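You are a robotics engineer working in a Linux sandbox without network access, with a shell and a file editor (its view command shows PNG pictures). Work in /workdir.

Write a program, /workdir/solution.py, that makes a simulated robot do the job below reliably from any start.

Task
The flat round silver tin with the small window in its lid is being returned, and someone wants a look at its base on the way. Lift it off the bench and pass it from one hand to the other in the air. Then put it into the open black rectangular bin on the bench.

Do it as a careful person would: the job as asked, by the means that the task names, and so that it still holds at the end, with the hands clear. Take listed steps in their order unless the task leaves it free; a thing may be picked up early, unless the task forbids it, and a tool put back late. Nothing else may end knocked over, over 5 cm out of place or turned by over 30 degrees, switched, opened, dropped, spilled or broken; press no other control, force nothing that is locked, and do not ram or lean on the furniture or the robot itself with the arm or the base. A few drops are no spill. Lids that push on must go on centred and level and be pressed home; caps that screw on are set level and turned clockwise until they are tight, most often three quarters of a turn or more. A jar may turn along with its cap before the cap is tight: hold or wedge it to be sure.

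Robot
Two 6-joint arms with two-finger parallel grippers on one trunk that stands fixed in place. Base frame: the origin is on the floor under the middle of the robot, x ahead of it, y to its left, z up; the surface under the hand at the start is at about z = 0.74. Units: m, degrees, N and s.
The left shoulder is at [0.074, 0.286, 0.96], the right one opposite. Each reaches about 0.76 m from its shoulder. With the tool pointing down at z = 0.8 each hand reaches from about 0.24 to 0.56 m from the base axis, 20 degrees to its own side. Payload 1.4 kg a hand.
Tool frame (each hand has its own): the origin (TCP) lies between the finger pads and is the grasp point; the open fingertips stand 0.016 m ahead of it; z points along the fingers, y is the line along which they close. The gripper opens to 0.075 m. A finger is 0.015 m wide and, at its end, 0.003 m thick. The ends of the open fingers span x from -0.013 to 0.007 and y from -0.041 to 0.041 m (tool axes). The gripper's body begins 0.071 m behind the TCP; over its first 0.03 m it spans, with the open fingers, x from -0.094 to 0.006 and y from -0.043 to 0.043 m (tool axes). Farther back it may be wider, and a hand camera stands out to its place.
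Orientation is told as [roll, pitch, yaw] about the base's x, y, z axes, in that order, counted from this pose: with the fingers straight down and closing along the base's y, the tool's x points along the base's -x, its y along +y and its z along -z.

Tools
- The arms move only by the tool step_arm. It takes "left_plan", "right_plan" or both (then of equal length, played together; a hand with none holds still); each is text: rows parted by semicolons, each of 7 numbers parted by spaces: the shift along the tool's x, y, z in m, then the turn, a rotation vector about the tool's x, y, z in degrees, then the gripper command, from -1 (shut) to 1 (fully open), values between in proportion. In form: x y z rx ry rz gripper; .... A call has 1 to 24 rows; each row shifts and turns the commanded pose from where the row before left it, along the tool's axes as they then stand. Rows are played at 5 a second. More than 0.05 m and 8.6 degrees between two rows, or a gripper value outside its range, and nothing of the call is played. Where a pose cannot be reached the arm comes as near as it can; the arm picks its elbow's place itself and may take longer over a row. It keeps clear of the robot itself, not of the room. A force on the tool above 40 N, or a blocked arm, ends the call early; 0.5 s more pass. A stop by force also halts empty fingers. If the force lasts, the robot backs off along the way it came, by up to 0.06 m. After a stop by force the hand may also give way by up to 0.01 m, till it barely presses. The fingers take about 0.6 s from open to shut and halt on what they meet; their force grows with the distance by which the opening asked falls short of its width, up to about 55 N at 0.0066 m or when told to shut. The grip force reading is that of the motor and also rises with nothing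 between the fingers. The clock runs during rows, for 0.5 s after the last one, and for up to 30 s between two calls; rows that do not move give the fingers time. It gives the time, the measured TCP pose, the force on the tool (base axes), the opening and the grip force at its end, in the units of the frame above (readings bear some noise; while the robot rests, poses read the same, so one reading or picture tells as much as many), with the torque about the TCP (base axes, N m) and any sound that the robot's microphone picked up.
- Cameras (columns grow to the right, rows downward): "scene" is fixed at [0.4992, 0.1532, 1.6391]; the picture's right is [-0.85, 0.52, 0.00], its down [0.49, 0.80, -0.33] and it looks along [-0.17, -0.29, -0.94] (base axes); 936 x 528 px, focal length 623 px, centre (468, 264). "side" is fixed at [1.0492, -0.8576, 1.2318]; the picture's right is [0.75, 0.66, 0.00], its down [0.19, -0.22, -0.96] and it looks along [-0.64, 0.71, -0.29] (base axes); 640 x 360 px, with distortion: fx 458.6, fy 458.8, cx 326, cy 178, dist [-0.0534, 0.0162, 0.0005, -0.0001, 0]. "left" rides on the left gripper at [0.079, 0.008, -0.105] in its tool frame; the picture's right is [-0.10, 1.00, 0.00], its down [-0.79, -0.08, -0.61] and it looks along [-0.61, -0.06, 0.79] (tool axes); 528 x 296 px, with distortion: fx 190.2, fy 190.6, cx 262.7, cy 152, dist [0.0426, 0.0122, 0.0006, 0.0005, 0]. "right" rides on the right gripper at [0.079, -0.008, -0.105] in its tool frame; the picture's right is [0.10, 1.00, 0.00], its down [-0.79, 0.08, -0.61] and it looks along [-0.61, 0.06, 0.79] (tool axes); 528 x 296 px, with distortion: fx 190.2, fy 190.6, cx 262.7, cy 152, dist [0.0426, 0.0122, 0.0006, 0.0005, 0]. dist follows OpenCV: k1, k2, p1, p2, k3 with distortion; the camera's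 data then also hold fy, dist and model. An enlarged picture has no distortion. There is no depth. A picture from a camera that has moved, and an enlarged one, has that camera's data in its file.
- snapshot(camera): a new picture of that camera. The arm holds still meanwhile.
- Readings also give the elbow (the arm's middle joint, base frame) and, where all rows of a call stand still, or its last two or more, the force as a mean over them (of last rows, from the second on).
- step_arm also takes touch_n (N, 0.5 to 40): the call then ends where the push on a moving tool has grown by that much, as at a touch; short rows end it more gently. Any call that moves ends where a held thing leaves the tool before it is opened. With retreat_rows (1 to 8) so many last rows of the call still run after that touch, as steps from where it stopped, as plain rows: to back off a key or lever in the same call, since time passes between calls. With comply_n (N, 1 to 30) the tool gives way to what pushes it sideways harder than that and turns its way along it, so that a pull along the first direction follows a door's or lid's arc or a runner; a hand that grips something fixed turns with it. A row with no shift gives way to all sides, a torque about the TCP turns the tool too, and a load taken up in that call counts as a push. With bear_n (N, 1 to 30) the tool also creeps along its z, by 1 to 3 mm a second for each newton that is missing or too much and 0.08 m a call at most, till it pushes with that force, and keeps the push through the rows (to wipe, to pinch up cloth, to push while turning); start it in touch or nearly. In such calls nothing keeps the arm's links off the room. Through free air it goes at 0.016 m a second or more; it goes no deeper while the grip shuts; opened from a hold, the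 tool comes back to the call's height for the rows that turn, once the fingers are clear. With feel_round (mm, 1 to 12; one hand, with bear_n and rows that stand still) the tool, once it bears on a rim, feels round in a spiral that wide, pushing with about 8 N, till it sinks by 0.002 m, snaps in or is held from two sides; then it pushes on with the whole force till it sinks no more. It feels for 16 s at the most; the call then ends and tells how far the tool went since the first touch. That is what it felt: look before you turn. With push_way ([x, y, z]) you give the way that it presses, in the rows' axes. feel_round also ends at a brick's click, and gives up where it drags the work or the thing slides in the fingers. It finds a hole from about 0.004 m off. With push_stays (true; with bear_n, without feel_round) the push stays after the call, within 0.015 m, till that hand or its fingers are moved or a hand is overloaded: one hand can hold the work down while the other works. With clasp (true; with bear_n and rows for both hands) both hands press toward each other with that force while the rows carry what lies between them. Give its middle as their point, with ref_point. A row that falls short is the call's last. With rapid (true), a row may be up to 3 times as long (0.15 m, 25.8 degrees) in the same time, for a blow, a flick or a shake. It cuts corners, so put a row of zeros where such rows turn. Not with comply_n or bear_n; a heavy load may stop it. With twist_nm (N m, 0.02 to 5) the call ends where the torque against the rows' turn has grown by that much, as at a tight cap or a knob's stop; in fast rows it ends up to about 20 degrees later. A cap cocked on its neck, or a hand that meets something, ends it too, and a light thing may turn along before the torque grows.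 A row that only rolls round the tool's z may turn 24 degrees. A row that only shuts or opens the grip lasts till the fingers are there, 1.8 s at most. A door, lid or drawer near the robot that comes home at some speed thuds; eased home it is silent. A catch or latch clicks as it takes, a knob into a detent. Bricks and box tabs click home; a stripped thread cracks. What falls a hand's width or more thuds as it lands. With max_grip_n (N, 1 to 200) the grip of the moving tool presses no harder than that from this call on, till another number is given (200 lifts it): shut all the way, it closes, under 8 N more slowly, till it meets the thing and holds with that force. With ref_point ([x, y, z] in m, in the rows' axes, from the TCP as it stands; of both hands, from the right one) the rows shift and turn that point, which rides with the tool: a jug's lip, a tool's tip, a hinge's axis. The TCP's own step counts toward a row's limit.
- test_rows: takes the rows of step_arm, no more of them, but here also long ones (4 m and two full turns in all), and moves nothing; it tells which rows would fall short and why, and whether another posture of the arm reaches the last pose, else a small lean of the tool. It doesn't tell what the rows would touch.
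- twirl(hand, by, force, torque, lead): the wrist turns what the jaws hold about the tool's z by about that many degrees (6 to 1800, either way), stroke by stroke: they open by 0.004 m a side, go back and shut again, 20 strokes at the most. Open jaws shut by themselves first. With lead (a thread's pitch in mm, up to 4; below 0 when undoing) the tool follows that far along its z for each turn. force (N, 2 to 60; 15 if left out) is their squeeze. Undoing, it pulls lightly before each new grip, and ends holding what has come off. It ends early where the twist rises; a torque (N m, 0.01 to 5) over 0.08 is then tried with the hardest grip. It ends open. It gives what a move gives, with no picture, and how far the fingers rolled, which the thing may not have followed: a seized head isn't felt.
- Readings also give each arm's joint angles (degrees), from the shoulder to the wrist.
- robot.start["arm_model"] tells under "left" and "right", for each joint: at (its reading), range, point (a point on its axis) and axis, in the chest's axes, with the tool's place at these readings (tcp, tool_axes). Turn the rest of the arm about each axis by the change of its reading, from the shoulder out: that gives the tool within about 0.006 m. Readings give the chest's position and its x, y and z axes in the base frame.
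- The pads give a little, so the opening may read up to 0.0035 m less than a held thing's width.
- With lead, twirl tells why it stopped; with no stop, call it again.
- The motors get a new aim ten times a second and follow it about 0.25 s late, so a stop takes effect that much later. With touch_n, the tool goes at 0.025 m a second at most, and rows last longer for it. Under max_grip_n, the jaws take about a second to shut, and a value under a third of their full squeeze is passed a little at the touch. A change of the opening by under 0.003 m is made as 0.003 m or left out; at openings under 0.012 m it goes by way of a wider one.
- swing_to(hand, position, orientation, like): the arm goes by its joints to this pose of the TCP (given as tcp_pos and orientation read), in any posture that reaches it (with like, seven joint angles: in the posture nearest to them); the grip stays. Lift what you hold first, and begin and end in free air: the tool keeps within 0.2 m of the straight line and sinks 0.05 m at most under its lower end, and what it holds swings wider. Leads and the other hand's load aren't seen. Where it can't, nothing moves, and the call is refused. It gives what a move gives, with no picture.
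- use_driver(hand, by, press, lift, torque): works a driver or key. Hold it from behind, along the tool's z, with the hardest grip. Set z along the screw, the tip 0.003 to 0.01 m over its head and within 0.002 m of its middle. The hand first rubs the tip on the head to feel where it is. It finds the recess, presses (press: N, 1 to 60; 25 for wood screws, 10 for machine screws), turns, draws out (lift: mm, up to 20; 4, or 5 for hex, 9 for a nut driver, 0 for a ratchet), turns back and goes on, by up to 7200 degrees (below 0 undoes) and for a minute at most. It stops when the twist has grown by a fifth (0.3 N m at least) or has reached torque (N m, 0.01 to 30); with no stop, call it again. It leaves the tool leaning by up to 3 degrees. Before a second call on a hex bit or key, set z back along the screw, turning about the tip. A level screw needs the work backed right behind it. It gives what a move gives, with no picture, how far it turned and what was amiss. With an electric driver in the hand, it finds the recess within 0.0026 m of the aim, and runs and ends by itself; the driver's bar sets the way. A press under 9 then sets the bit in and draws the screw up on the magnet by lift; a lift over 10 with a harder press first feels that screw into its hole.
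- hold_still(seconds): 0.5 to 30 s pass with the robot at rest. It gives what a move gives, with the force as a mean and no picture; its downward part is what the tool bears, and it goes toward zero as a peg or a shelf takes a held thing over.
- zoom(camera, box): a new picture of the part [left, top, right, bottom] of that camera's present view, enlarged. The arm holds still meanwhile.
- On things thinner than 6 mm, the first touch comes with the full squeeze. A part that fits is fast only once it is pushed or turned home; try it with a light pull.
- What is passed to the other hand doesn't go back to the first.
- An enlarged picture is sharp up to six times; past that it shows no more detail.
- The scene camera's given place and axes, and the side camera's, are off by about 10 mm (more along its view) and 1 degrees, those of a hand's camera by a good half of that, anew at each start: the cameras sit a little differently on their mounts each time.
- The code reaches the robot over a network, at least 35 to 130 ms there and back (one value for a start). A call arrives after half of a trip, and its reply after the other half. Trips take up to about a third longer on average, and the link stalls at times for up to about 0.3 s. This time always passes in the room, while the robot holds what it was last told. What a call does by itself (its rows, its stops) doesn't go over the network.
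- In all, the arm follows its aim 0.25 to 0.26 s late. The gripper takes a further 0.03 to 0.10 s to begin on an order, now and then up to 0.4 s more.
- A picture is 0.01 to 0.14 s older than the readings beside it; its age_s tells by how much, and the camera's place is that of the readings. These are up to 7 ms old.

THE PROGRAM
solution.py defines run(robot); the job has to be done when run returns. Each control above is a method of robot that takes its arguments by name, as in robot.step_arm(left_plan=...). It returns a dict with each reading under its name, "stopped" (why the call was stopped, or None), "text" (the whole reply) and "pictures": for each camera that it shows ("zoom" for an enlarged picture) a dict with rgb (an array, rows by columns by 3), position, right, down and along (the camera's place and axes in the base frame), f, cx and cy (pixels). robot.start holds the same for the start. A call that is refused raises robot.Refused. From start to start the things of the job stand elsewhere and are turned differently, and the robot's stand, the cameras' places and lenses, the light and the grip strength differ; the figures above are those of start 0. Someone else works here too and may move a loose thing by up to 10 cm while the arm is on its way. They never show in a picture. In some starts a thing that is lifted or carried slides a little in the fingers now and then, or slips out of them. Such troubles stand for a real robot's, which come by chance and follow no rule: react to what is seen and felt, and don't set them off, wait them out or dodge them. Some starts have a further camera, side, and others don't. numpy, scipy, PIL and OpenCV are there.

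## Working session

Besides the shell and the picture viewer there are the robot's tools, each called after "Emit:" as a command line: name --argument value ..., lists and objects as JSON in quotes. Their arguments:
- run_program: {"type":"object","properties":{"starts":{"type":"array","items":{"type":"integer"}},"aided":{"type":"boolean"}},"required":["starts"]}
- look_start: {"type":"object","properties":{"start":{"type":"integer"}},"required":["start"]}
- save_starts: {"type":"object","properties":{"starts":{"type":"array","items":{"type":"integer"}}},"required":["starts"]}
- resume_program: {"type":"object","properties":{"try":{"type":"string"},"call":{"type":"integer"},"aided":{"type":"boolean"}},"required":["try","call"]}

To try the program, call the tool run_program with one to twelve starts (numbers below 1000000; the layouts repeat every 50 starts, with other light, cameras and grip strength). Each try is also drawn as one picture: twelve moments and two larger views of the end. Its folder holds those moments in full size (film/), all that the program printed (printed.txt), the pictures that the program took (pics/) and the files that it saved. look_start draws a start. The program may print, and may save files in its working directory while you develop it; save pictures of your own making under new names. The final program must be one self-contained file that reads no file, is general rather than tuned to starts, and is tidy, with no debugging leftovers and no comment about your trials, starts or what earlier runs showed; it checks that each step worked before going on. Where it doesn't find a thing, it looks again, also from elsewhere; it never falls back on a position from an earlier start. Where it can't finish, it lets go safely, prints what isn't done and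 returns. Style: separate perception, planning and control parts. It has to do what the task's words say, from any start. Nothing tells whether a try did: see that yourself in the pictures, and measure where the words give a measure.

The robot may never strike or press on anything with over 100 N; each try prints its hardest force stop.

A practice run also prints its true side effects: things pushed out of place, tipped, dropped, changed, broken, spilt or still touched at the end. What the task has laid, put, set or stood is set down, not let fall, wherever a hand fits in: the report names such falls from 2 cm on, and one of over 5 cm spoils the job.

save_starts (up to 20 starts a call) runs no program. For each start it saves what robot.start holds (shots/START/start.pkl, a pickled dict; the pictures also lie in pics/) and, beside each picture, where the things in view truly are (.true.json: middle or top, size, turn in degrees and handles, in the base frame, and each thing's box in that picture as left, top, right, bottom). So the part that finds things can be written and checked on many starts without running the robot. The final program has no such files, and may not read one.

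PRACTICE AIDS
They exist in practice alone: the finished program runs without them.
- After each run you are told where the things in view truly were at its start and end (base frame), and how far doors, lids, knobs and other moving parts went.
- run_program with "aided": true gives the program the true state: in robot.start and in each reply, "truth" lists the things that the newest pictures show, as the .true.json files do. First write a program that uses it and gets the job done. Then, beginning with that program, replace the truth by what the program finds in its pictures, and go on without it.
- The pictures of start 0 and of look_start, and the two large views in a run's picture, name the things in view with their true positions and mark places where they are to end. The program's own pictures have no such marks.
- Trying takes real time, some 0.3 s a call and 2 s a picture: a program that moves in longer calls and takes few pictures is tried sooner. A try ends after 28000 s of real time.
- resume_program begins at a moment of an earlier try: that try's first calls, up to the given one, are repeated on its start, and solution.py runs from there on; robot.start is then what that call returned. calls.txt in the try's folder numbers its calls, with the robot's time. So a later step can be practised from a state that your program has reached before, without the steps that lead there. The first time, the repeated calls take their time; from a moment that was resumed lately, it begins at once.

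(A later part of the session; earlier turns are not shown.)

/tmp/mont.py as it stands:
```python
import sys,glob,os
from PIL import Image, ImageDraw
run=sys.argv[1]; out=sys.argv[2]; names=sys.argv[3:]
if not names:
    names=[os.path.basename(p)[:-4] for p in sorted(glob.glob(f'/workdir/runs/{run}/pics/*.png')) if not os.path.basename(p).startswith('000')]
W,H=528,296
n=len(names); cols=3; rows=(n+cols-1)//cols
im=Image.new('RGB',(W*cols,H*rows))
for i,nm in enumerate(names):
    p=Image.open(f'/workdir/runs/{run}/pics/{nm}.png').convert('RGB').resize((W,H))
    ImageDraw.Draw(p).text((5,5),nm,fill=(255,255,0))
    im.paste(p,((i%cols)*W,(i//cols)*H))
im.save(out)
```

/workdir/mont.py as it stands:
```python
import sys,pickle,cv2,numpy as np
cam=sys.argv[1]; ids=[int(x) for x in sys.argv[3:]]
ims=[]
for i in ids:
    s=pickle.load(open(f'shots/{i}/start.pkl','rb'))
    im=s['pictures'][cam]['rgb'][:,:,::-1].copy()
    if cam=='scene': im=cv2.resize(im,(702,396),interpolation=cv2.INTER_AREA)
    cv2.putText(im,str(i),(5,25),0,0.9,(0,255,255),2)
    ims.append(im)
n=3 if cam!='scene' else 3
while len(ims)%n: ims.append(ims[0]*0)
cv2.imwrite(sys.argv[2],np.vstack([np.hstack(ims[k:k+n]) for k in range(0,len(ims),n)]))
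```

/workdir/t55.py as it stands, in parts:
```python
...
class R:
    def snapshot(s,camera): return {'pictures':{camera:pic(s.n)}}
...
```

View /tmp/m934.png

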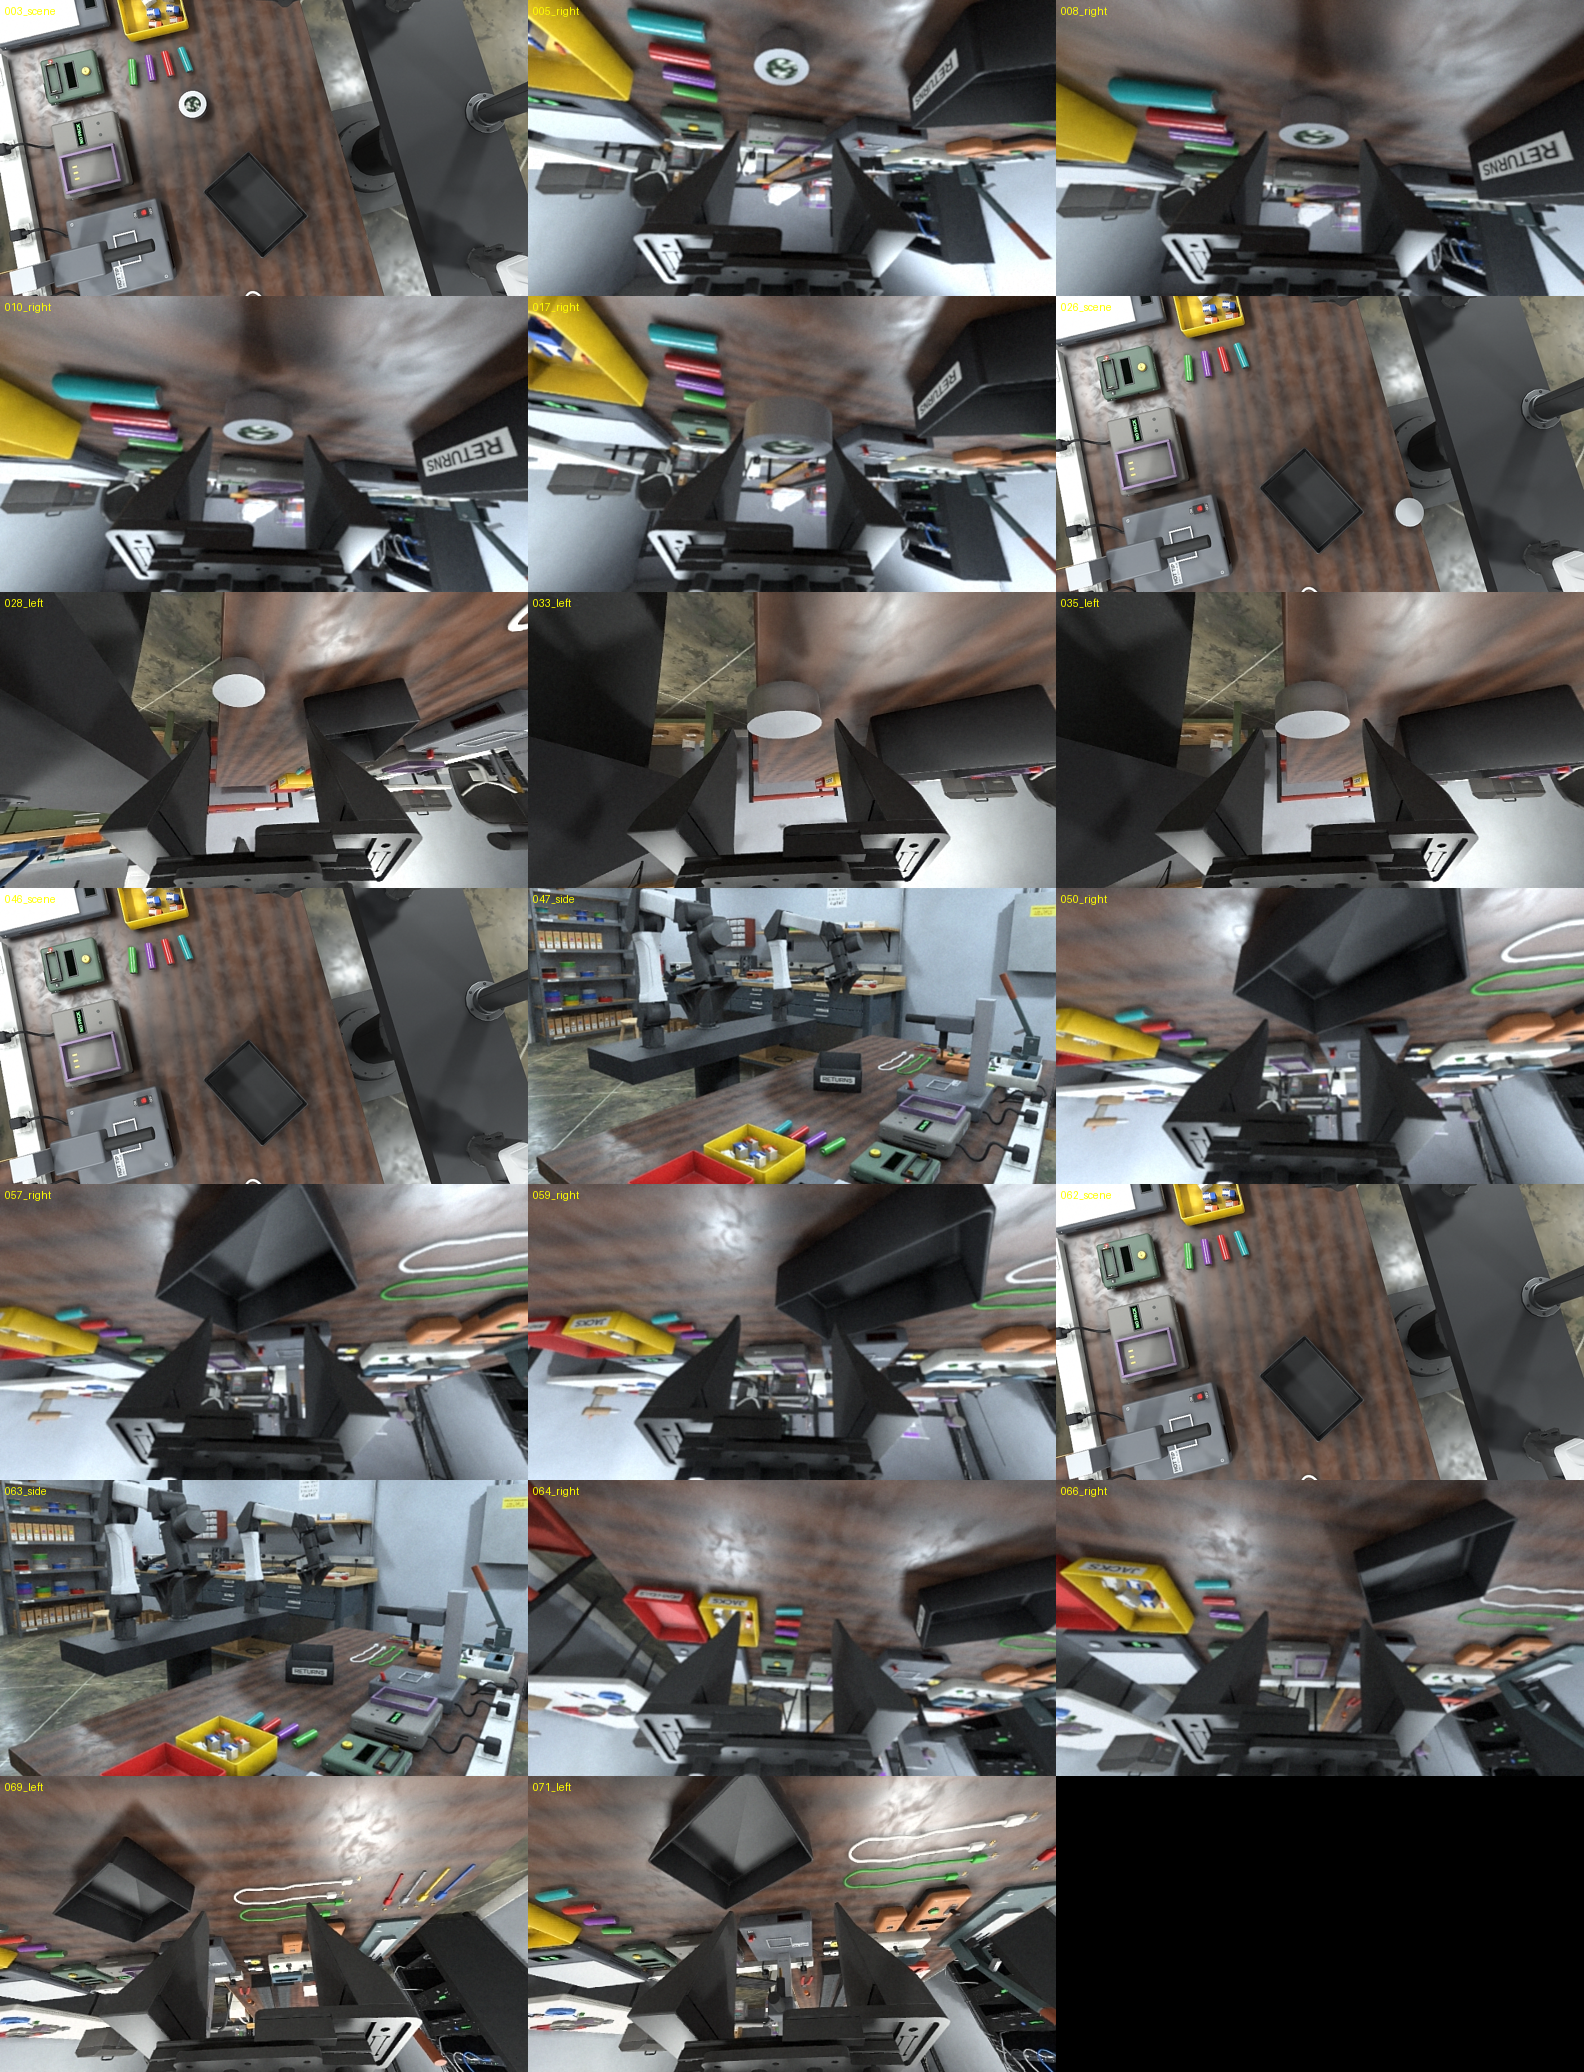

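```bash
cd /workdir && sed -n 420,880p solution.py
```

```text
        slope = side * unit(camera - face)[2]
        seen = facing | (slope > 0.05)
        parts.append(Outline.of(TIN_RADIUS * out[seen] + face, along[seen]))
        if side == 1 and slope > 0.15:
            parts.append(Outline.of(WINDOW_RADIUS * out[::2] + face, along[::2], out[::2], BRIGHTNESS))
        graze = np.degrees(np.arccos(min(TIN_RADIUS / np.linalg.norm(camera[:2]), 1)))
        flank = TIN_RADIUS * turn("z", bearing(camera) + side * graze)[:, 0]
        parts.append(Outline.of_line(flank - 0.9 * face, flank + 0.9 * face, 7))
    return Outline.joined(parts)


def gripped_outline(camera, held):
    """The outline of a tin that is `held` by its rim, with the near finger in place of what that covers."""
    side = np.sign(held.outward(camera)[1])
    body, finger = body_outline(camera), finger_outline(2 * TIN_RADIUS, side)
    finger = finger.where(finger.points[:, 2] > -0.02)
    return Outline.joined([body.where(side * held.outward(body.points)[:, 1] < 0.85 * TIN_RADIUS),
                           Outline.of(held.inward(finger.points), finger.tangents @ held.axes)])


def body_likeness(view, pose, outline_from, shifts):
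    """How well edges follow the tin's outline round a smooth, colourless wall, for each shift of `pose`."""
    camera = pose.inward(view.pose.at)
    outline = outline_from(camera)
    _, along, across = edge_directions(view, pose, outline)
    pixels = view.pixels(pose.outward(outline.points) + shifts[:, None])
    steps = [np.linalg.norm(view.tones(pixels + 1.5 * way)[0] - view.tones(pixels - 1.5 * way)[0], axis=2)
             for way in (across, along)]
    edges = mean_where((steps[0] - steps[1]) / (steps[0] + steps[1] + 0.15), view.read(pixels)[1])
    wall = TIN_RADIUS * turn("z", bearing(camera) + np.arange(-50, 51, 12.5)[:, None])[..., 0]
    upper, lower = (view.tones_at(pose.outward(wall + side * UP * 0.007) + shifts[:, None])[0] for side in (1, -1))
    colour = np.linalg.norm((upper + lower)[..., 1:] / 2, axis=2).mean(axis=1)
    return edges - 0.5 * colour - 0.5 * np.linalg.norm(upper - lower, axis=2).mean(axis=1)


def find_body(view, expected, outline_from, shifts, fit_from):
    """The tin near one of these shifts of the `expected` pose, the nearer the likelier, or None."""
    def scores(pose, shifts):
        off = np.linalg.norm(pose.at + shifts - expected.at, axis=1) / reach
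        return body_likeness(view, pose, outline_from, shifts) - 0.25 * off ** 2 / (off ** 2 + 0.15)

    reach = np.abs(shifts).max()
    found = []
    for shift in [np.zeros(3), *shifts[best_apart(scores(expected, shifts) + 1, shifts, 0.006, 5)]]:
        fit = fit_from(expected.shifted(shift))
        score = fit.fitting + scores(fit.pose, np.zeros((1, 3)))[0]
        if score > 0.65 and fit.in_sight > 0.4:
            found.append((score, fit.pose))
    return best_of(found)


def find_offered_tin(view, expected, held, reach):
    """The tin that the other hand has `held` by its rim, within about `reach` of where it is expected, or None."""
    def outline_from(camera):
        return gripped_outline(camera, held)

    sideways = np.arange(-reach, reach + 1e-6, 1.5 / view.pixels_per_metre(expected.at))
    shifts = grid(sideways, sideways, np.linspace(-reach, reach, 7))
    spread = np.array([0.006] * 3 + [HAND_CAMERA_SLANT] * 2)
    return find_body(view, expected, outline_from, shifts @ turn_between(UP, unit(expected.at - view.pose.at)).T,
                     lambda rough: fit_tin(view, rough, outline_from, spread, 5.0))


def find_held_tin(view, tool, held):
    """The tin's pose in the tool frame, where it may have slid or swung since it was `held`, or None."""
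    def fit_from(rough):
        def place(change):
            return tool * (tool.inverse() * rough).nudged(np.array([change[0], 0, change[1], 0, change[2], 0]))

        return fit_outline(view, place, body_outline, np.array([0.004, 0.004, 8.0]), 8.0)

    slides = np.linspace(-0.018, 0.018, 37)
    seen = find_body(view, tool * held, body_outline, grid(slides, [0.0], slides[::2]) @ tool.axes.T, fit_from)
    return seen and tool.inverse() * seen


def places_near(centre, reach, step, heights=(0.0,)):
    """Level grids of places round `centre`, at these heights over it."""
    offsets = np.arange(-reach, reach + step / 2, step)
    return centre + grid(offsets, offsets, heights)


def bench_places(step, height):
    """A grid at this height over the part of the bench that the arms can get at."""
    return grid(np.arange(0.2, 0.83, step), np.arange(-0.55, 0.55, step), [BENCH_Z + height])


def on_bench(view, point, height):
    """Where the camera's ray through `point` comes down to this height over the bench."""
    ray = point - view.pose.at
    return view.pose.at + ray * (BENCH_Z + height - view.pose.at[2]) / ray[2]


def find_clutter(view, tin):
    """Places round the tin where the picture shows something of another colour than wood or grey."""
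    places = places_near(tin.at, 0.1, 0.004)
    view.hide(tin_hull(tin))
    tones, in_sight = view.tones_at(places)
    colours = tones[:, 1:]
    wood = np.median(colours[in_sight], axis=0)
    share = np.clip(colours @ wood / (wood @ wood), -0.3, 1.6)
    strange = in_sight & (np.linalg.norm(colours - share[:, None] * wood, axis=1) > 0.4)
    side = round(len(places) ** 0.5)
    solid = cv2.morphologyEx(strange.reshape(side, side).astype(np.uint8), cv2.MORPH_OPEN, np.ones((2, 2)))
    return places[solid.ravel() > 0]


# ---- The bin: its frame lies on the bench under its middle ----------------------------

BIN_CORNERS = np.c_[np.array([(1, -1), (1, 1), (-1, 1), (-1, -1)]) * BIN_HALF, np.zeros(4)]
BIN_SIDES = [(BIN_CORNERS[index], BIN_CORNERS[(index + 1) % 4], outward)
             for index, outward in enumerate(spokes(4))]


def floor_outline(camera):
    """The edges between the bin's floor and its darker walls that can be seen through its mouth."""
    corners = BIN_CORNERS - np.sign(BIN_CORNERS) * BIN_WALL + UP * BIN_FLOOR
    edges = Outline.joined([Outline.of_line(corners[index], corners[(index + 1) % 4], 16, -outward, BRIGHTNESS)
                            for index, outward in enumerate(spokes(4))])
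    at_rim = edges.points + (camera - edges.points) * (BIN_HEIGHT - BIN_FLOOR) / (camera[2] - BIN_FLOOR)
    return edges.where((np.abs(at_rim[:, :2]) < BIN_HALF - BIN_WALL - 0.004).all(axis=1))


def bin_outline(camera):
    """The bin's silhouette, with the redder bench beyond it, and the edges of its lighter rim and floor."""
    rim = UP * BIN_HEIGHT
    facing = [(camera - start) @ outward > 0 for start, _, outward in BIN_SIDES]
    parts = [floor_outline(camera)]
    for index, (start, end, outward) in enumerate(BIN_SIDES):
        trim = 0.008 * unit(end - start)
        first, last = start + trim, end - trim
        count = round(np.linalg.norm(end - start) / 0.008)
        foot = 0 if facing[index] else rim
        parts.append(Outline.of_line(first + foot, last + foot, count, outward, WOOD_TONE))
        if facing[index]:
            parts.append(Outline.of_line(first + rim, last + rim, count // 2, -outward, BRIGHTNESS))
        else:
            inner = rim - BIN_WALL * outward
            parts.append(Outline.of_line(first + inner, last + inner, count // 2, outward, BRIGHTNESS))
        if facing[index] != facing[index - 1]:
            corner = start - 0.001 * np.sign(start)
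            beyond = np.sign(start)
            parts.append(Outline.of_line(corner + 0.1 * rim, corner + 0.9 * rim, 7, beyond, WOOD_TONE))
    return Outline.joined(parts)


def fit_bin(view, rough, slant):
    """The bin near a rough pose: within about `slant` degrees of its tilt, and about as far below the camera."""
    camera = view.pose.at

    def place(change):
        pose = rough.nudged(change * [1, 1, 0, 1, 1, 1])
        scale = (rough.inward(camera)[2] - change[2]) / pose.inward(camera)[2]
        return Pose(camera + scale * (pose.at - camera), pose.axes)

    return fit_outline(view, place, bin_outline, np.array([0.015, 0.015, 0.012, slant, slant, 4.0]),
                       0.03 * view.pixels_per_metre(rough.at))


def bin_likeness(view, places, axes):
    """How much the picture looks like a colourless box on redder or brighter ground at each place."""
    contrast, seen, inner_tones = [], [], []
    for start, end, outward in BIN_SIDES:
        side = np.linspace(start, end, 11)[1::2]
        facing = (view.pose.at - places - axes @ start) @ (axes @ outward) > 0
        inner, inner_seen = view.tones_at(places[:, None] + (side - 0.011 * outward + UP * BIN_HEIGHT) @ axes.T)
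        outer, outer_seen = view.tones_at(places[:, None] + (side + 0.011 * outward) @ axes.T
                                          + ~facing[:, None, None] * BIN_HEIGHT * axes[:, 2])
        step = outer - inner
        contrast.append(np.tanh((step[..., 1] + 0.4 * np.maximum(step[..., 0], 0)) / 0.2))
        seen.append(inner_seen & outer_seen)
        inner_tones.append(inner)
    contrast, seen, inner_tones = (np.concatenate(part, axis=1) for part in (contrast, seen, inner_tones))
    redness = inner_tones[..., 1]
    uneven = mean_where(np.abs(redness - mean_where(redness, seen)[:, None]), seen)
    return (mean_where(contrast, seen) - 2 * uneven) * np.minimum(seen.mean(axis=1) / 0.7, 1)


def guess_bin(view, places, yaws, tip, count):
    """The likeliest few poses of the bin among these places and yaws, all seen as moved by the pose `tip`."""
    tones, in_sight = view.tones_at(tip.outward(places[:, None] + UP * BIN_HEIGHT + 0.04 * spokes(8)))
    redness = mean_where(tones[..., 1], in_sight)
    plain = mean_where(np.abs(tones[..., 1] - redness[:, None]), in_sight) < 0.08
    likely = tip.outward(places[plain & in_sight.any(axis=1) & (redness < 0.45)])
    if len(likely) == 0:
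        return []
    turns = tip.axes @ turn("z", yaws[:, None])
    scores = np.array([bin_likeness(view, likely, axes) for axes in turns])
    return [Pose(likely[index], turns[scores[:, index].argmax()])
            for index in best_apart(scores.max(axis=0), likely, 0.018, count)]


def find_bin(view, places, yaws, slant, wrist=None):
    """The bin near one of these places and yaws, standing within about `slant` degrees of level, or None.

    Given the `wrist` that carries the camera, it is also sought as a hand that is far askew would see it.
    Of fits that are about as good, the one nearest to the middle of the places is taken.
    """
    pivot = view.pose.at if wrist is None else wrist
    tips = [np.zeros(3)] if wrist is None else [np.zeros(3), *(FAR_ASKEW * spokes(6))]
    found = []
    for tip in tips:
        for rough in guess_bin(view, places, yaws, turn_about(pivot, turn_by(tip)), 3 if tip.any() else 10):
            fit = fit_bin(view, rough, slant)
            likeness = bin_likeness(view, fit.pose.at[None], fit.pose.axes)[0]
            if fit.fitting > 0.55 and fit.in_sight > 0.35 and likeness > 0.35:
                levelled = turn_about(pivot, turn_between(fit.pose.axes[:, 2], UP)).outward(fit.pose.at)
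                off = levelled - places.mean(axis=0)
                aside = 2 * np.linalg.norm(off[:2]) / np.linalg.norm(np.ptp(places, axis=0))
                found.append((likeness + fit.fitting - 0.3 * aside ** 2 - 0.2 * (off[2] / 0.03) ** 2, fit.pose))
    return best_of(found)


# ======================================================================================
# Planning
# ======================================================================================

class Kinematics:
    """One arm: a turning base, three pitch joints in one plane, a sideways wrist and a roll.

    `skew` turns the tool's axes as the motors tell them into the axes that it truly has.
    """

    MOVING = [0, 1, 3, 4, 5, 6]

    def __init__(self, start, side):
        model = start["arm_model"][side]
        chest = Pose(np.array(start["chest position"]), np.array(start["chest axes"]).T)
        self.flip = np.diag([1.0, 1.0 if side == "right" else -1.0, 1.0])
        self.skew = np.eye(3)
        self.home = np.array(model["at"])[self.MOVING]
        self.limits = np.array(model["range"])[self.MOVING]
        self.pivots = chest.outward(np.array(model["point"])[self.MOVING])
        self.axes = unit(np.array(model["axis"])[self.MOVING] @ chest.axes.T)
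        tool_axes = Rotation.from_matrix(np.array(model["tool_axes"]).T).as_matrix()
        self.tool = chest * Pose(np.array(model["tcp"]), tool_axes)
        wrist = self.pivots[5] + self.axes[5] * ((self.pivots[4] - self.pivots[5]) @ self.axes[5])
        self.wrist_in_tool = self.tool.inward(wrist)
        self.base = self.pivots[0] * [1, 1, 0]
        self.shoulder = np.array([np.linalg.norm((self.pivots[1] - self.base)[:2]), self.pivots[1][2]])
        self.links = np.linalg.norm(np.diff([*self.pivots[1:4], wrist], axis=0), axis=1)
        self.signs = np.sign([self.axes[0] @ UP, 1, 1, 1,
                              np.cross(self.axes[4], self.tool.axes[:, 2]) @ self.axes[1],
                              self.axes[5] @ self.tool.axes[:, 2]])
        self.zero = self.home - self.signs * self._angles(self.tool.at, self.tool.axes)[0]

    def own(self, pose):
        """This arm's counterpart of a pose that is given for the right arm."""
        return Pose(self.flip @ pose.at, self.flip @ pose.axes @ self.flip)

    def _angles(self, at, axes):
        """Geometric joint angles for tool poses, and the reach that is left over."""
        upper, fore, last = self.links
        axes = axes @ self.skew.T
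        wrist = at + axes @ self.wrist_in_tool - self.base
        outward = unit(wrist * [1, 1, 0])
        across = np.cross(UP, outward)
        x, z = axes[..., 0], axes[..., 2]
        pitch = np.arctan2((z * outward).sum(-1), z[..., 2])
        pitch = np.where(pitch < -np.pi / 4, pitch + 2 * np.pi, pitch)
        out = (wrist * outward).sum(-1) - last * np.sin(pitch) - self.shoulder[0]
        rise = wrist[..., 2] - last * np.cos(pitch) - self.shoulder[1]
        span = np.hypot(out, rise)
        elbow = np.arccos(np.clip((span ** 2 - upper ** 2 - fore ** 2) / (2 * upper * fore), -1, 1))
        shoulder = np.arctan2(out, rise) - np.arctan2(fore * np.sin(elbow), upper + fore * np.cos(elbow))
        unrolled = np.cos(pitch)[..., None] * outward - np.sin(pitch)[..., None] * UP
        angles = [np.arctan2(outward[..., 1], outward[..., 0]), shoulder, elbow, pitch - shoulder - elbow,
                  np.arcsin(np.clip((z * across).sum(-1), -1, 1)),
                  np.arctan2((x * np.cross(z, unrolled)).sum(-1), (x * unrolled).sum(-1))]
        return np.degrees(np.stack(angles, axis=-1)), upper + fore - span

    def joints(self, pose):
        return self.zero + self.signs * self._angles(pose.at, pose.axes)[0]

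    def slack(self, at, axes):
        """How far tool poses lie inside the arm's range, in metres; a joint's degree counts 3 mm."""
        angles, reach = self._angles(at, axes)
        joints = self.zero + self.signs * angles
        inside = np.minimum(joints - self.limits[:, 0], self.limits[:, 1] - joints).min(axis=-1)
        return np.minimum(reach, 0.003 * (inside - 1))

    def least_slack(self, poses):
        return self.slack(np.array([pose.at for pose in poses]), np.array([pose.axes for pose in poses])).min()

    def pose(self, joints):
        pose = self.tool.turned(self.skew)
        for pivot, axis, change in reversed(list(zip(self.pivots, self.axes, joints - self.home))):
            pose = turn_about(pivot, turn_by(axis * change)) * pose
        return pose


# ---- Shapes ---------------------------------------------------------------------------

# Slices of a finger, in mm: z, how far its wedge reaches along -x, and its thickness.
FINGER_SLICES = [(16, -6, 3), (6, -14, 5), (-4, -23, 7), (-14, -32, 10), (-24, -41, 14),
                 (-34, -51, 19), (-44, -64, 24), (-54, -93, 28), (-63, -93, 28)]
LOWEST_FINGER_CORNER = np.array([0.0065, 0.0, 0.016])


def hand_points(opening):
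    """Points on the surface of a hand, with its wrist and camera, in the tool frame."""
    half = 500 * opening
    points = [(x, side * y, z) for z, far, thick in FINGER_SLICES for side in (1, -1)
              for y in (half, half + thick) for x in np.linspace(far, 7, int((7 - far) / 12) + 2)]
    points += [(x, y, z) for z in (-63, -73, -83) for x in np.linspace(-94, 7, 9) for y in np.linspace(-43, 43, 7)
               if x in (-94, 7) or abs(y) == 43]
    points += [(30 * x - 44, 30 * y, z) for x, y, _ in spokes(10) for z in range(-95, -190, -15)]
    points += [(-94, y, -104) for y in (-18, 0, 18)]
    points += [(x, 0, -113) for x in range(-8, 80, 12)]
    points += [(88 + x, y, z - 115) for x, z in ((14, 2), (2, -14), (-14, -2), (-2, 14)) for y in (-19, 0, 19)]
    return np.array(points) / 1000


OPEN_HAND = hand_points(FULL_OPENING)


def beyond_corner(a, b):
    """Signed distance from a corner, for points that lie `a` and `b` beyond its two faces."""
    return np.where(np.minimum(a, b) > 0, np.sqrt(a * a + b * b), np.maximum(a, b))


def beyond_walls(points):
    """How far points in the bin's frame lie outside the middle of its walls, seen from above."""
    x, y = (np.abs(points[..., axis]) - (BIN_HALF[axis] - BIN_WALL / 2) for axis in (0, 1))
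    return beyond_corner(x, y)


def wall_room(points, spot):
    """How far points in the bin's frame keep from its walls; below 0 if a wall parts them from the `spot`."""
    aside = np.sign(beyond_walls(spot)) * beyond_walls(points) - BIN_WALL / 2
    return beyond_corner(aside, points[..., 2] - BIN_HEIGHT)


def lies_in(bin_pose, point):
    return bool(beyond_walls(bin_pose.inward(point)) < 0)


def rim_grip(tilt):
    """The tool in the tin's frame, gripping across it from above and leaning back by `tilt`."""
    axes = turn("y", -tilt) @ POINTING_DOWN
    lowest = (OPEN_HAND @ axes[2]).min()
    return Pose(np.array([-axes[0] @ LOWEST_FINGER_CORNER, 0.0, 0.005 - TIN_HEIGHT / 2 - lowest]), axes)


def face_grip(heading, hand_up):
    """The tool in the tin's frame, gripping lid and base; its y points up or down as `hand_up` is 1 or -1."""
    ahead = turn("z", heading)[:, 0]
    axes = np.stack([np.cross(hand_up * UP, ahead), hand_up * UP, ahead], axis=1)
    return Pose(axes @ [0.003, 0.0, -0.017], axes)


def shortfall(value, wanted):
    return np.maximum(wanted - value, 0)


def cheapest(options):
    return best_of([(-cost, choice) for cost, choice in options])


# ---- Picking up -----------------------------------------------------------------------

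TRUNK_FRONT = 0.15
CAMERA_IN_TOOL = np.array([0.079, 0.0, -0.105])
# A steep hand leaves no room for the other one; a flat hand's camera keeps its fingers off the bench.
TILT_COSTS = np.array([(0, 25), (15, 6), (25, 1), (35, 0), (45, 1), (52.5, 4), (55, 7), (57.5, 13)]).T


@dataclass
class Pick:
    """A way to take the tin off the bench: the heading of the approach and the hand's tilt."""

    heading: float
    tilt: float

    def grip(self, tin_at):
        return upright(*tin_at, self.heading) * rim_grip(self.tilt)

    def hover(self, tin_at):
        """Just short of the grip, with the fingers above the lid and the camera high enough to see it."""
        grip = self.grip(tin_at)
        rise = max(0.028, tin_at[2] + 0.072 - grip.outward(CAMERA_IN_TOOL)[2])
        return grip.shifted(turn("z", self.heading) @ [-0.032, 0.0, rise])

    def overlook(self, tin_at):
        """Above all that stands near, with the tin and its surroundings in the camera's sight."""
        tilt = min(self.tilt, 40)
        axes = turn("yz", [-tilt, self.heading]) @ POINTING_DOWN
        camera = tin_at + 0.26 * turn("yz", [-tilt - 17, self.heading]) @ UP
        return Pose(camera - axes @ CAMERA_IN_TOOL, axes)


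def plan_pick(arm, tin_at, bin_pose, clutter, rough=False):
    """The reachable pick that keeps clear of the bin, the clutter and the robot, or None.

    Where the places are only `rough`, a pick that just fails is good enough to go and look.
    """
    doubt = 0.04 if rough else 0.0
    radial = bearing(tin_at - arm.base)
    spot = bin_pose.inward(tin_at)
    near = cKDTree(clutter) if len(clutter) else None
    options = []
    for swing, tilt in grid(np.arange(-80, 81, 10), np.arange(0, 57.6, 2.5)):
        pick = Pick(radial + swing, tilt)
        grip, hover, overlook = pick.grip(tin_at), pick.hover(tin_at), pick.overlook(tin_at)
        stations = [grip, grip.toward(hover, 0.5), hover, hover.toward(overlook, 0.4), overlook]
        slack = arm.least_slack(stations)
        if slack < -0.004 - doubt or arm.least_slack([overlook]) < -doubt / 4:
            continue
        points = np.vstack([station.outward(OPEN_HAND) for station in stations])
        room = min(points[:, 0].min() - TRUNK_FRONT, wall_room(bin_pose.inward(points), spot).min())
        if room < 0.002 - doubt:
            continue
        leeway = 1.0 if near is None else near.query(points[points[:, 2] < tin_at[2] + 0.04])[0].min()
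        cost = (np.interp(tilt, *TILT_COSTS) + 0.04 * abs(swing) + 400 * shortfall(slack, 0.015)
                + 300 * shortfall(room, 0.03) + 2000 * shortfall(room, 0.012)
                + 200 * shortfall(leeway, 0.025) + 1000 * shortfall(leeway, 0.012))
        options.append((cost, pick))
    return cheapest(options)


# ---- Showing and passing; poses are given for the right arm, or with it as the giver ---

REST = Pose(np.array([0.33, -0.33, 0.98]), turn("y", -15) @ POINTING_DOWN)
LOOKOUTS = [REST, Pose(np.array([0.42, -0.14, 0.98]), REST.axes)]
SHOWING_PLACE = np.array([0.50, -0.18, 0.97])
RECEIVING_GRIP = face_grip(195, -1)
IN_LINE = 0.09


def plan_showing(arm, held):
    """A tool pose that turns the held tin's base out to the room."""
    options = []
    for heading, spin in grid(np.arange(-30, 31, 15), np.arange(60, 301, 15)):
        tool = arm.own(Pose(SHOWING_PLACE, turn("zyz", [spin, -90, heading]))) * held.inverse()
        options.append((1000 * shortfall(arm.least_slack([tool]), 0.045) + 0.2 * abs(heading) + 0.02 * spin, tool))
    return cheapest(options)


@dataclass
class Receiving:
    """The taking hand's way to a tin that the other hand holds by its rim."""

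    tin: Pose
    in_tin: Pose

    def grip(self, short=0.0):
        grip = self.tin * self.in_tin
        return grip.shifted(-short * grip.axes[:, 2])

    def overlook(self):
        """From above and well back, where the camera sees the lid."""
        lid_side = np.sign(self.in_tin.axes[2, 1])
        raised = self.grip().turned(turn("x", 25 * lid_side))
        return raised.shifted(raised.axes @ [0.0, 0.055 * lid_side, -0.145])


def plan_passing(giver, taker, held, bin_pose):
    """Where to pass the tin: in easy reach of both arms and, if that can be, not over the bin."""
    options = []
    for x, y, yaw in grid([0.38, 0.42, 0.46], [-0.17, -0.13, -0.09, -0.05], [60, 70, 80, 90]):
        way = Receiving(giver.own(Pose(np.array([x, y, 0.93]), turn("yz", [-20, yaw]))), giver.own(RECEIVING_GRIP))
```

```bash
cd /workdir && ls; ls src; cat build.sh; ls shots | wc -l; ls shots | tr '\n' ' '; python3 /tmp/mont.py 048_start947 /tmp/m947.png 032_right 039_right 043_left 047_left 049_left 051_left 062_scene 063_side 065_right
```

```text
allcases.pkl
bincases.pkl
binset.py
build.sh
cand.py
devlib.py
dv.sh
exp1.py
fault_blind.py
fault_giveup.py
fault_left.py
fault_pass.py
fault_repick.py
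fault_show.py
fault_switch.py
final_v1.py
final_v2.py
final_v3.py
fing.py
hb.py
kin.py
lib.py
mkall.py
mkbin.py
mkbin.txt
mont.py
passset.py
pics
placecases.pkl
pm.py
pm2.py
runs
shots
solution.py
src
src_bak010
src_bak015
src_bak022
src_bak030
src_bak038
st.py
start0
summ.py
t1.py
t10.py
t11.py
t12.py
t13.py
t14.py
t15.py
t16.py
t17.py
t18.py
t19.py
t2.py
t20.py
t21.py
t22.py
t23.py
t24.py
t25.py
t26.py
t27.py
t28.py
t29.py
t3.py
t30.py
t31.py
t32.py
t33.py
t34.py
t35.py
t36.py
t37.py
t38.py
t39.py
t4.py
t40.py
t41.py
t42.py
t43.py
t44.py
t45.py
t46.py
t47.py
t48.py
t49.py
t5.py
t50.py
t51.py
t52.py
t53.py
t54.py
t55.py
t56.py
t57.py
t58.py
t59.py
t6.py
t60.py
t61.py
t62.py
t63.py
t64.py
t65.py
t66.py
t67.py
t7.py
t8.py
t9.py
th.py
tk.py
tp1.py
tp2.py
tp3.py
tp4.py
tpl.py
viz
a_head.py
b_perception.py
c_planning.py
d_control.py
e_job.py
z_dev.py
#!/bin/bash
# build.sh dev|final
cd /workdir
if [ "$1" = dev ]; then cat src/[a-e]_*.py src/z_dev.py > solution.py
else cat src/[a-e]_*.py | grep -v '^\s*note(' > solution.py; fi
python3 -c "import ast;ast.parse(open('solution.py').read())" && wc -l solution.py
51
0 1 10 11 12 13 14 15 16 17 18 19 2 20 21 22 23 24 25 26 27 28 29 3 30 31 32 33 34 35 36 37 38 39 4 40 41 42 43 44 45 46 47 48 49 5 6 601 7 8 9 
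```

View /tmp/m947.png

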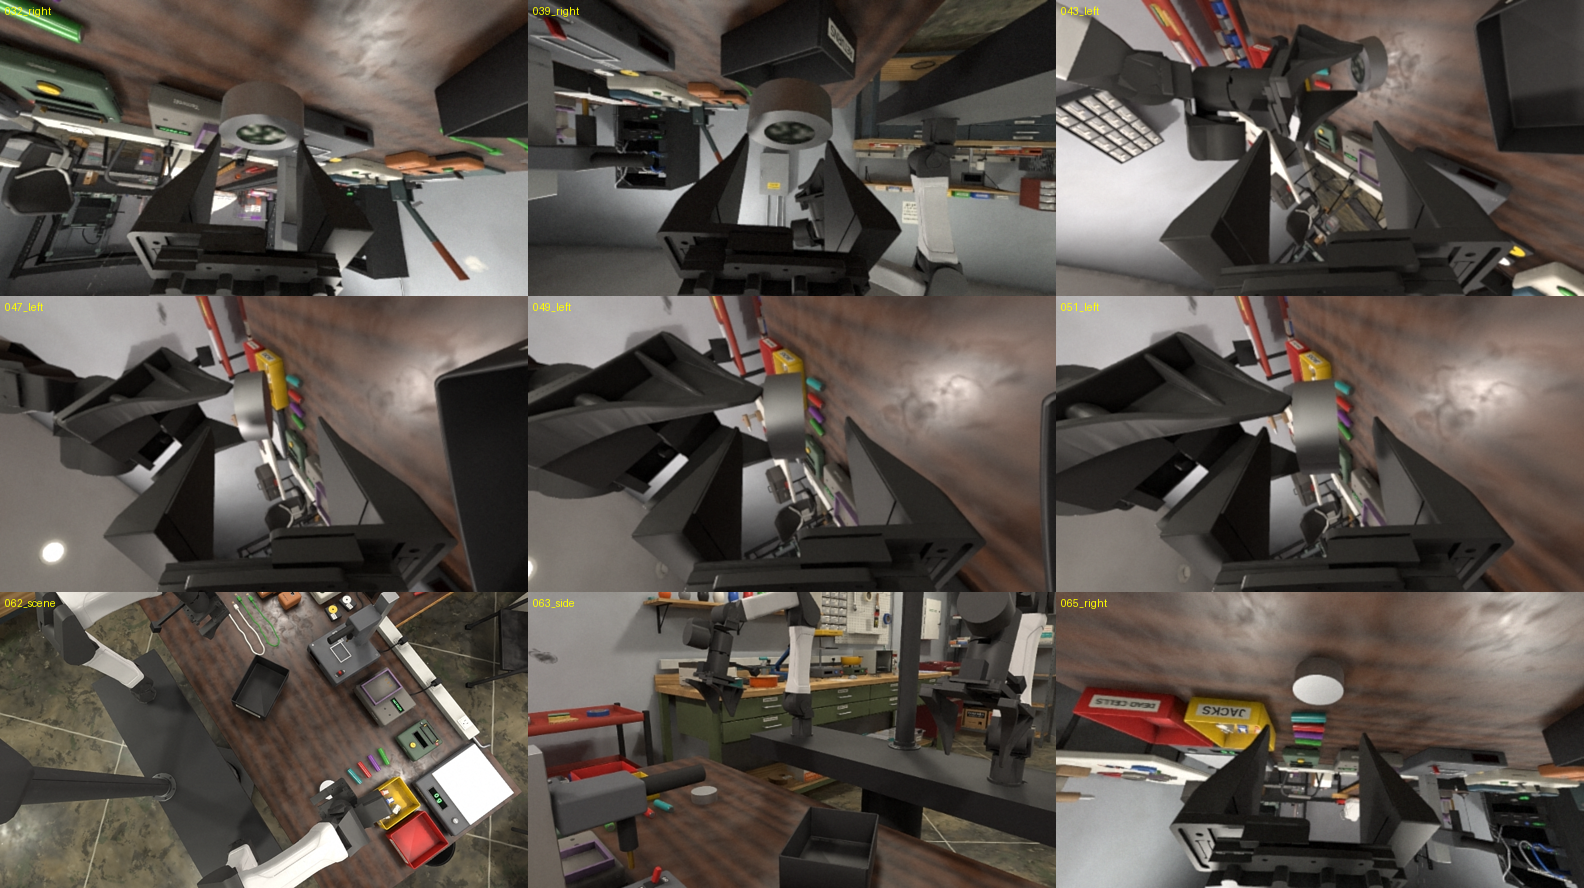

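```bash
cd /workdir && cat > solution.py <<'E'
def run(robot):
    s = robot.start
    print(s["text"])
    r = robot.hold_still(seconds=1.5)
    print({k: r[k] for k in r if "grip" in k or "finger" in k or "tcp" in k})
    robot.snapshot(camera="left")
    robot.snapshot(camera="right")
    robot.snapshot(camera="scene")
E
```

```text
(no output)
```

Emit:
resume_program --try "048_start947" --call 45

```text
start 947: the program ran to its end; ended at 61 s after 4 calls; force stops 0; side effects: desiccant is still touched; picture: runs/049_start947/film.png
truly, at the start (base frame, m): desiccant tin middle [0.551, -0.087, 0.752], turned -65.0 degrees; returns bin middle [0.411, 0.136, 0.775], turned -60.0 degrees; keystone jack middle [0.516, -0.42, 0.755], turned -98.0 degrees; keystone jack middle [0.517, -0.451, 0.755], turned -107.0 degrees; keystone jack middle [0.521, -0.487, 0.755], turned -114.0 degrees; lithium cell middle [0.518, -0.32, 0.749], turned -83.0 degrees; white test lead middle [0.501, 0.374, 0.743]; keystone jack middle [0.566, -0.455, 0.755], turned -97.0 degrees; jacks bin middle [0.565, -0.46, 0.762], turned -90.0 degrees; keystone jack middle [0.568, -0.422, 0.755], turned -108.0 degrees; keystone jack middle [0.57, -0.491, 0.755], turned -65.0 degrees; lithium cell middle [0.562, -0.32, 0.749], turned -88.0 degrees; dead cells bin middle [0.565, -0.605, 0.762], turned -90.0 degrees; green test lead middle [0.571, 0.374, 0.743]; lithium cell middle [0.606, -0.32, 0.749], turned -93.0 degrees
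truly, at the end (base frame, m): desiccant tin middle [0.381, -0.058, 0.904], turned 0.0 degrees; returns bin middle [0.411, 0.136, 0.775], turned -60.0 degrees; insert press power switch middle [0.684, 0.022, 0.795], turned to -24.0 degrees (shut -24.0, open 24.0); lithium cell middle [0.518, -0.32, 0.749], turned -83.0 degrees; lithium cell middle [0.562, -0.32, 0.749], turned -88.0 degrees; lithium cell middle [0.606, -0.32, 0.749], turned -93.0 degrees; insert press handle middle [0.753, 0.09, 0.957], slid to -0.0 (shut 0.0, open 0.062); lithium cell middle [0.65, -0.32, 0.749], turned -98.0 degrees; keystone jack middle [0.516, -0.42, 0.755], turned -98.0 degrees; insert press middle [0.76, 0.09, 0.885], turned -90.0 degrees; pack charger middle [0.78, -0.14, 0.77], turned -90.0 degrees; keystone jack middle [0.568, -0.422, 0.755], turned -108.0 degrees; keystone jack middle [0.517, -0.451, 0.755], turned -107.0 degrees
truly, parts that move: insert press power switch turns from -24 (shut) to 24 (open) degrees: -24 at the start, -24 to -24 on the way, -24 at the end; insert press handle slides from 0 (shut) to 62 (open) mm: -0 at the start, -0 to -0 on the way, -0 at the end; cell tester test button slides from 0 (shut) to 3 (open) mm: -0 at the start, -0 to -0 on the way, -0 at the end; cable tester test button slides from 0 (shut) to 3 (open) mm: -0 at the start, -0 to -0 on the way, -0 at the end
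t: 58.3
left_tcp_pos: [0.3905, -0.0467, 0.9039]
left_orientation: [-63.5, -0.6, 6.8]
left_wrist_force: [0.0, 0.0, 0.2]
left_mean force: [-1.66, 1.07, 0.14]
left_wrist_torque: [-0.04, -0.04, -0.03]
left_grip_width: 0.0245
left_finger_force: 31.4
left_joint angles: [28.6, 30.6, 0.0, 112.7, -12.7, 43.4, 57.4]
left_elbow: [0.195, 0.226, 1.1869]
right_tcp_pos: [0.3776, -0.0578, 0.9577]
right_orientation: [0.5, -59.5, 80.6]
right_wrist_force: [-0.8, -0.1, -0.4]
right_mean force: [0.57, 0.58, -2.1]
right_wrist_torque: [0.03, -0.04, -0.01]
right_grip_width: 0.007
right_finger_force: 0.1
right_joint angles: [22.3, 3.9, 0.0, 120.2, 14.5, 42.5, -39.7]
right_elbow: [0.095, -0.2859, 1.223]
left joints allow a turn about the tool's z of: [180.0, -60.0]
chest position: [0.0001, -0.0001, 0.9601]
chest axes: [[1.0, 0.0, 0.0], [0.0, 1.0, 0.0], [0.0, 0.0, 1.0]]
stopped in row 1 (right hand): the held thing left the tool; the commanded pose is now the measured one
{'left_tcp_pos': [0.3904, -0.0467, 0.9038], 'left_grip_width': 0.0245, 'left_finger_force': 31.5, 'right_tcp_pos': [0.3775, -0.058, 0.9576], 'right_grip_width': 0.0, 'right_finger_force': 8.0}
```

```bash
cd /workdir && cat > solution.py <<'E'
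def run(robot):
    s = robot.start
    print(s["text"])
    print([t for t in s.get("truth", []) if "tin" in str(t)])
    r = robot.snapshot(camera="left")
    print([t for t in r.get("truth", []) if "tin" in str(t)])
    robot.snapshot(camera="right")
    robot.snapshot(camera="side")
E
```

```text
(no output)
```

Emit:
resume_program --try "048_start947" --call 44 --aided true

```text
start 947: the program ran to its end; ended at 55 s after 3 calls; force stops 0; side effects: desiccant is still touched; picture: runs/050_start947/film.png
truly, at the start (base frame, m): desiccant tin middle [0.551, -0.087, 0.752], turned -65.0 degrees; returns bin middle [0.411, 0.136, 0.775], turned -60.0 degrees; keystone jack middle [0.516, -0.42, 0.755], turned -98.0 degrees; keystone jack middle [0.517, -0.451, 0.755], turned -107.0 degrees; keystone jack middle [0.521, -0.487, 0.755], turned -114.0 degrees; lithium cell middle [0.518, -0.32, 0.749], turned -83.0 degrees; white test lead middle [0.501, 0.374, 0.743]; keystone jack middle [0.566, -0.455, 0.755], turned -97.0 degrees; jacks bin middle [0.565, -0.46, 0.762], turned -90.0 degrees; keystone jack middle [0.568, -0.422, 0.755], turned -108.0 degrees; keystone jack middle [0.57, -0.491, 0.755], turned -65.0 degrees; lithium cell middle [0.562, -0.32, 0.749], turned -88.0 degrees; dead cells bin middle [0.565, -0.605, 0.762], turned -90.0 degrees; green test lead middle [0.571, 0.374, 0.743]; lithium cell middle [0.606, -0.32, 0.749], turned -93.0 degrees
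truly, at the end (base frame, m): desiccant tin middle [0.383, -0.057, 0.909], turned -3.0 degrees; returns bin middle [0.411, 0.136, 0.775], turned -60.0 degrees; insert press power switch middle [0.684, 0.022, 0.795], turned to -24.0 degrees (shut -24.0, open 24.0); lithium cell middle [0.518, -0.32, 0.749], turned -83.0 degrees; lithium cell middle [0.562, -0.32, 0.749], turned -88.0 degrees; lithium cell middle [0.606, -0.32, 0.749], turned -93.0 degrees; insert press handle middle [0.753, 0.09, 0.957], slid to -0.0 (shut 0.0, open 0.062); lithium cell middle [0.65, -0.32, 0.749], turned -98.0 degrees; keystone jack middle [0.516, -0.42, 0.755], turned -98.0 degrees; insert press middle [0.76, 0.09, 0.885], turned -90.0 degrees; pack charger middle [0.78, -0.14, 0.77], turned -90.0 degrees; keystone jack middle [0.568, -0.422, 0.755], turned -108.0 degrees; keystone jack middle [0.517, -0.451, 0.755], turned -107.0 degrees
truly, parts that move: insert press power switch turns from -24 (shut) to 24 (open) degrees: -24 at the start, -24 to -24 on the way, -24 at the end; insert press handle slides from 0 (shut) to 62 (open) mm: -0 at the start, -0 to -0 on the way, -0 at the end; cell tester test button slides from 0 (shut) to 3 (open) mm: -0 at the start, -0 to -0 on the way, -0 at the end; cable tester test button slides from 0 (shut) to 3 (open) mm: -0 at the start, -0 to -0 on the way, -0 at the end
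t: 54.9
left_tcp_pos: [0.3909, -0.0471, 0.9052]
left_orientation: [-64.2, -1.3, 6.6]
left_wrist_force: [-3.0, 1.8, -0.1]
left_wrist_torque: [-0.07, -0.09, -0.07]
left_grip_width: 0.0749
left_finger_force: 0.0
left_joint angles: [28.5, 30.6, 0.0, 113.0, -13.9, 43.0, 57.4]
left_elbow: [0.1949, 0.226, 1.187]
right_tcp_pos: [0.3777, -0.0598, 0.9521]
right_orientation: [0.3, -58.8, 80.3]
right_wrist_force: [1.2, 0.2, -2.0]
right_wrist_torque: [0.0, -0.08, -0.01]
right_grip_width: 0.0637
right_finger_force: 30.3
right_joint angles: [22.3, 4.1, 0.0, 120.9, 14.0, 43.3, -39.8]
right_elbow: [0.0959, -0.285, 1.2231]
left joints allow a turn about the tool's z of: [180.0, -60.0]
chest position: [0.0001, -0.0001, 0.9601]
chest axes: [[1.0, 0.0, 0.0], [0.0, 1.0, 0.0], [0.0, 0.0, 1.0]]
[{'name': 'desiccant tin', 'centre': [0.383, -0.057, 0.909], 'size': [0.066, 0.066, 0.025], 'yaw': -3.0, 'tilt': 24, 'foot_top_z': [0.884, 0.934]}]
[{'name': 'desiccant tin', 'centre': [0.383, -0.057, 0.909], 'size': [0.066, 0.066, 0.025], 'yaw': -3.0, 'tilt': 24, 'foot_top_z': [0.884, 0.934]}]
```

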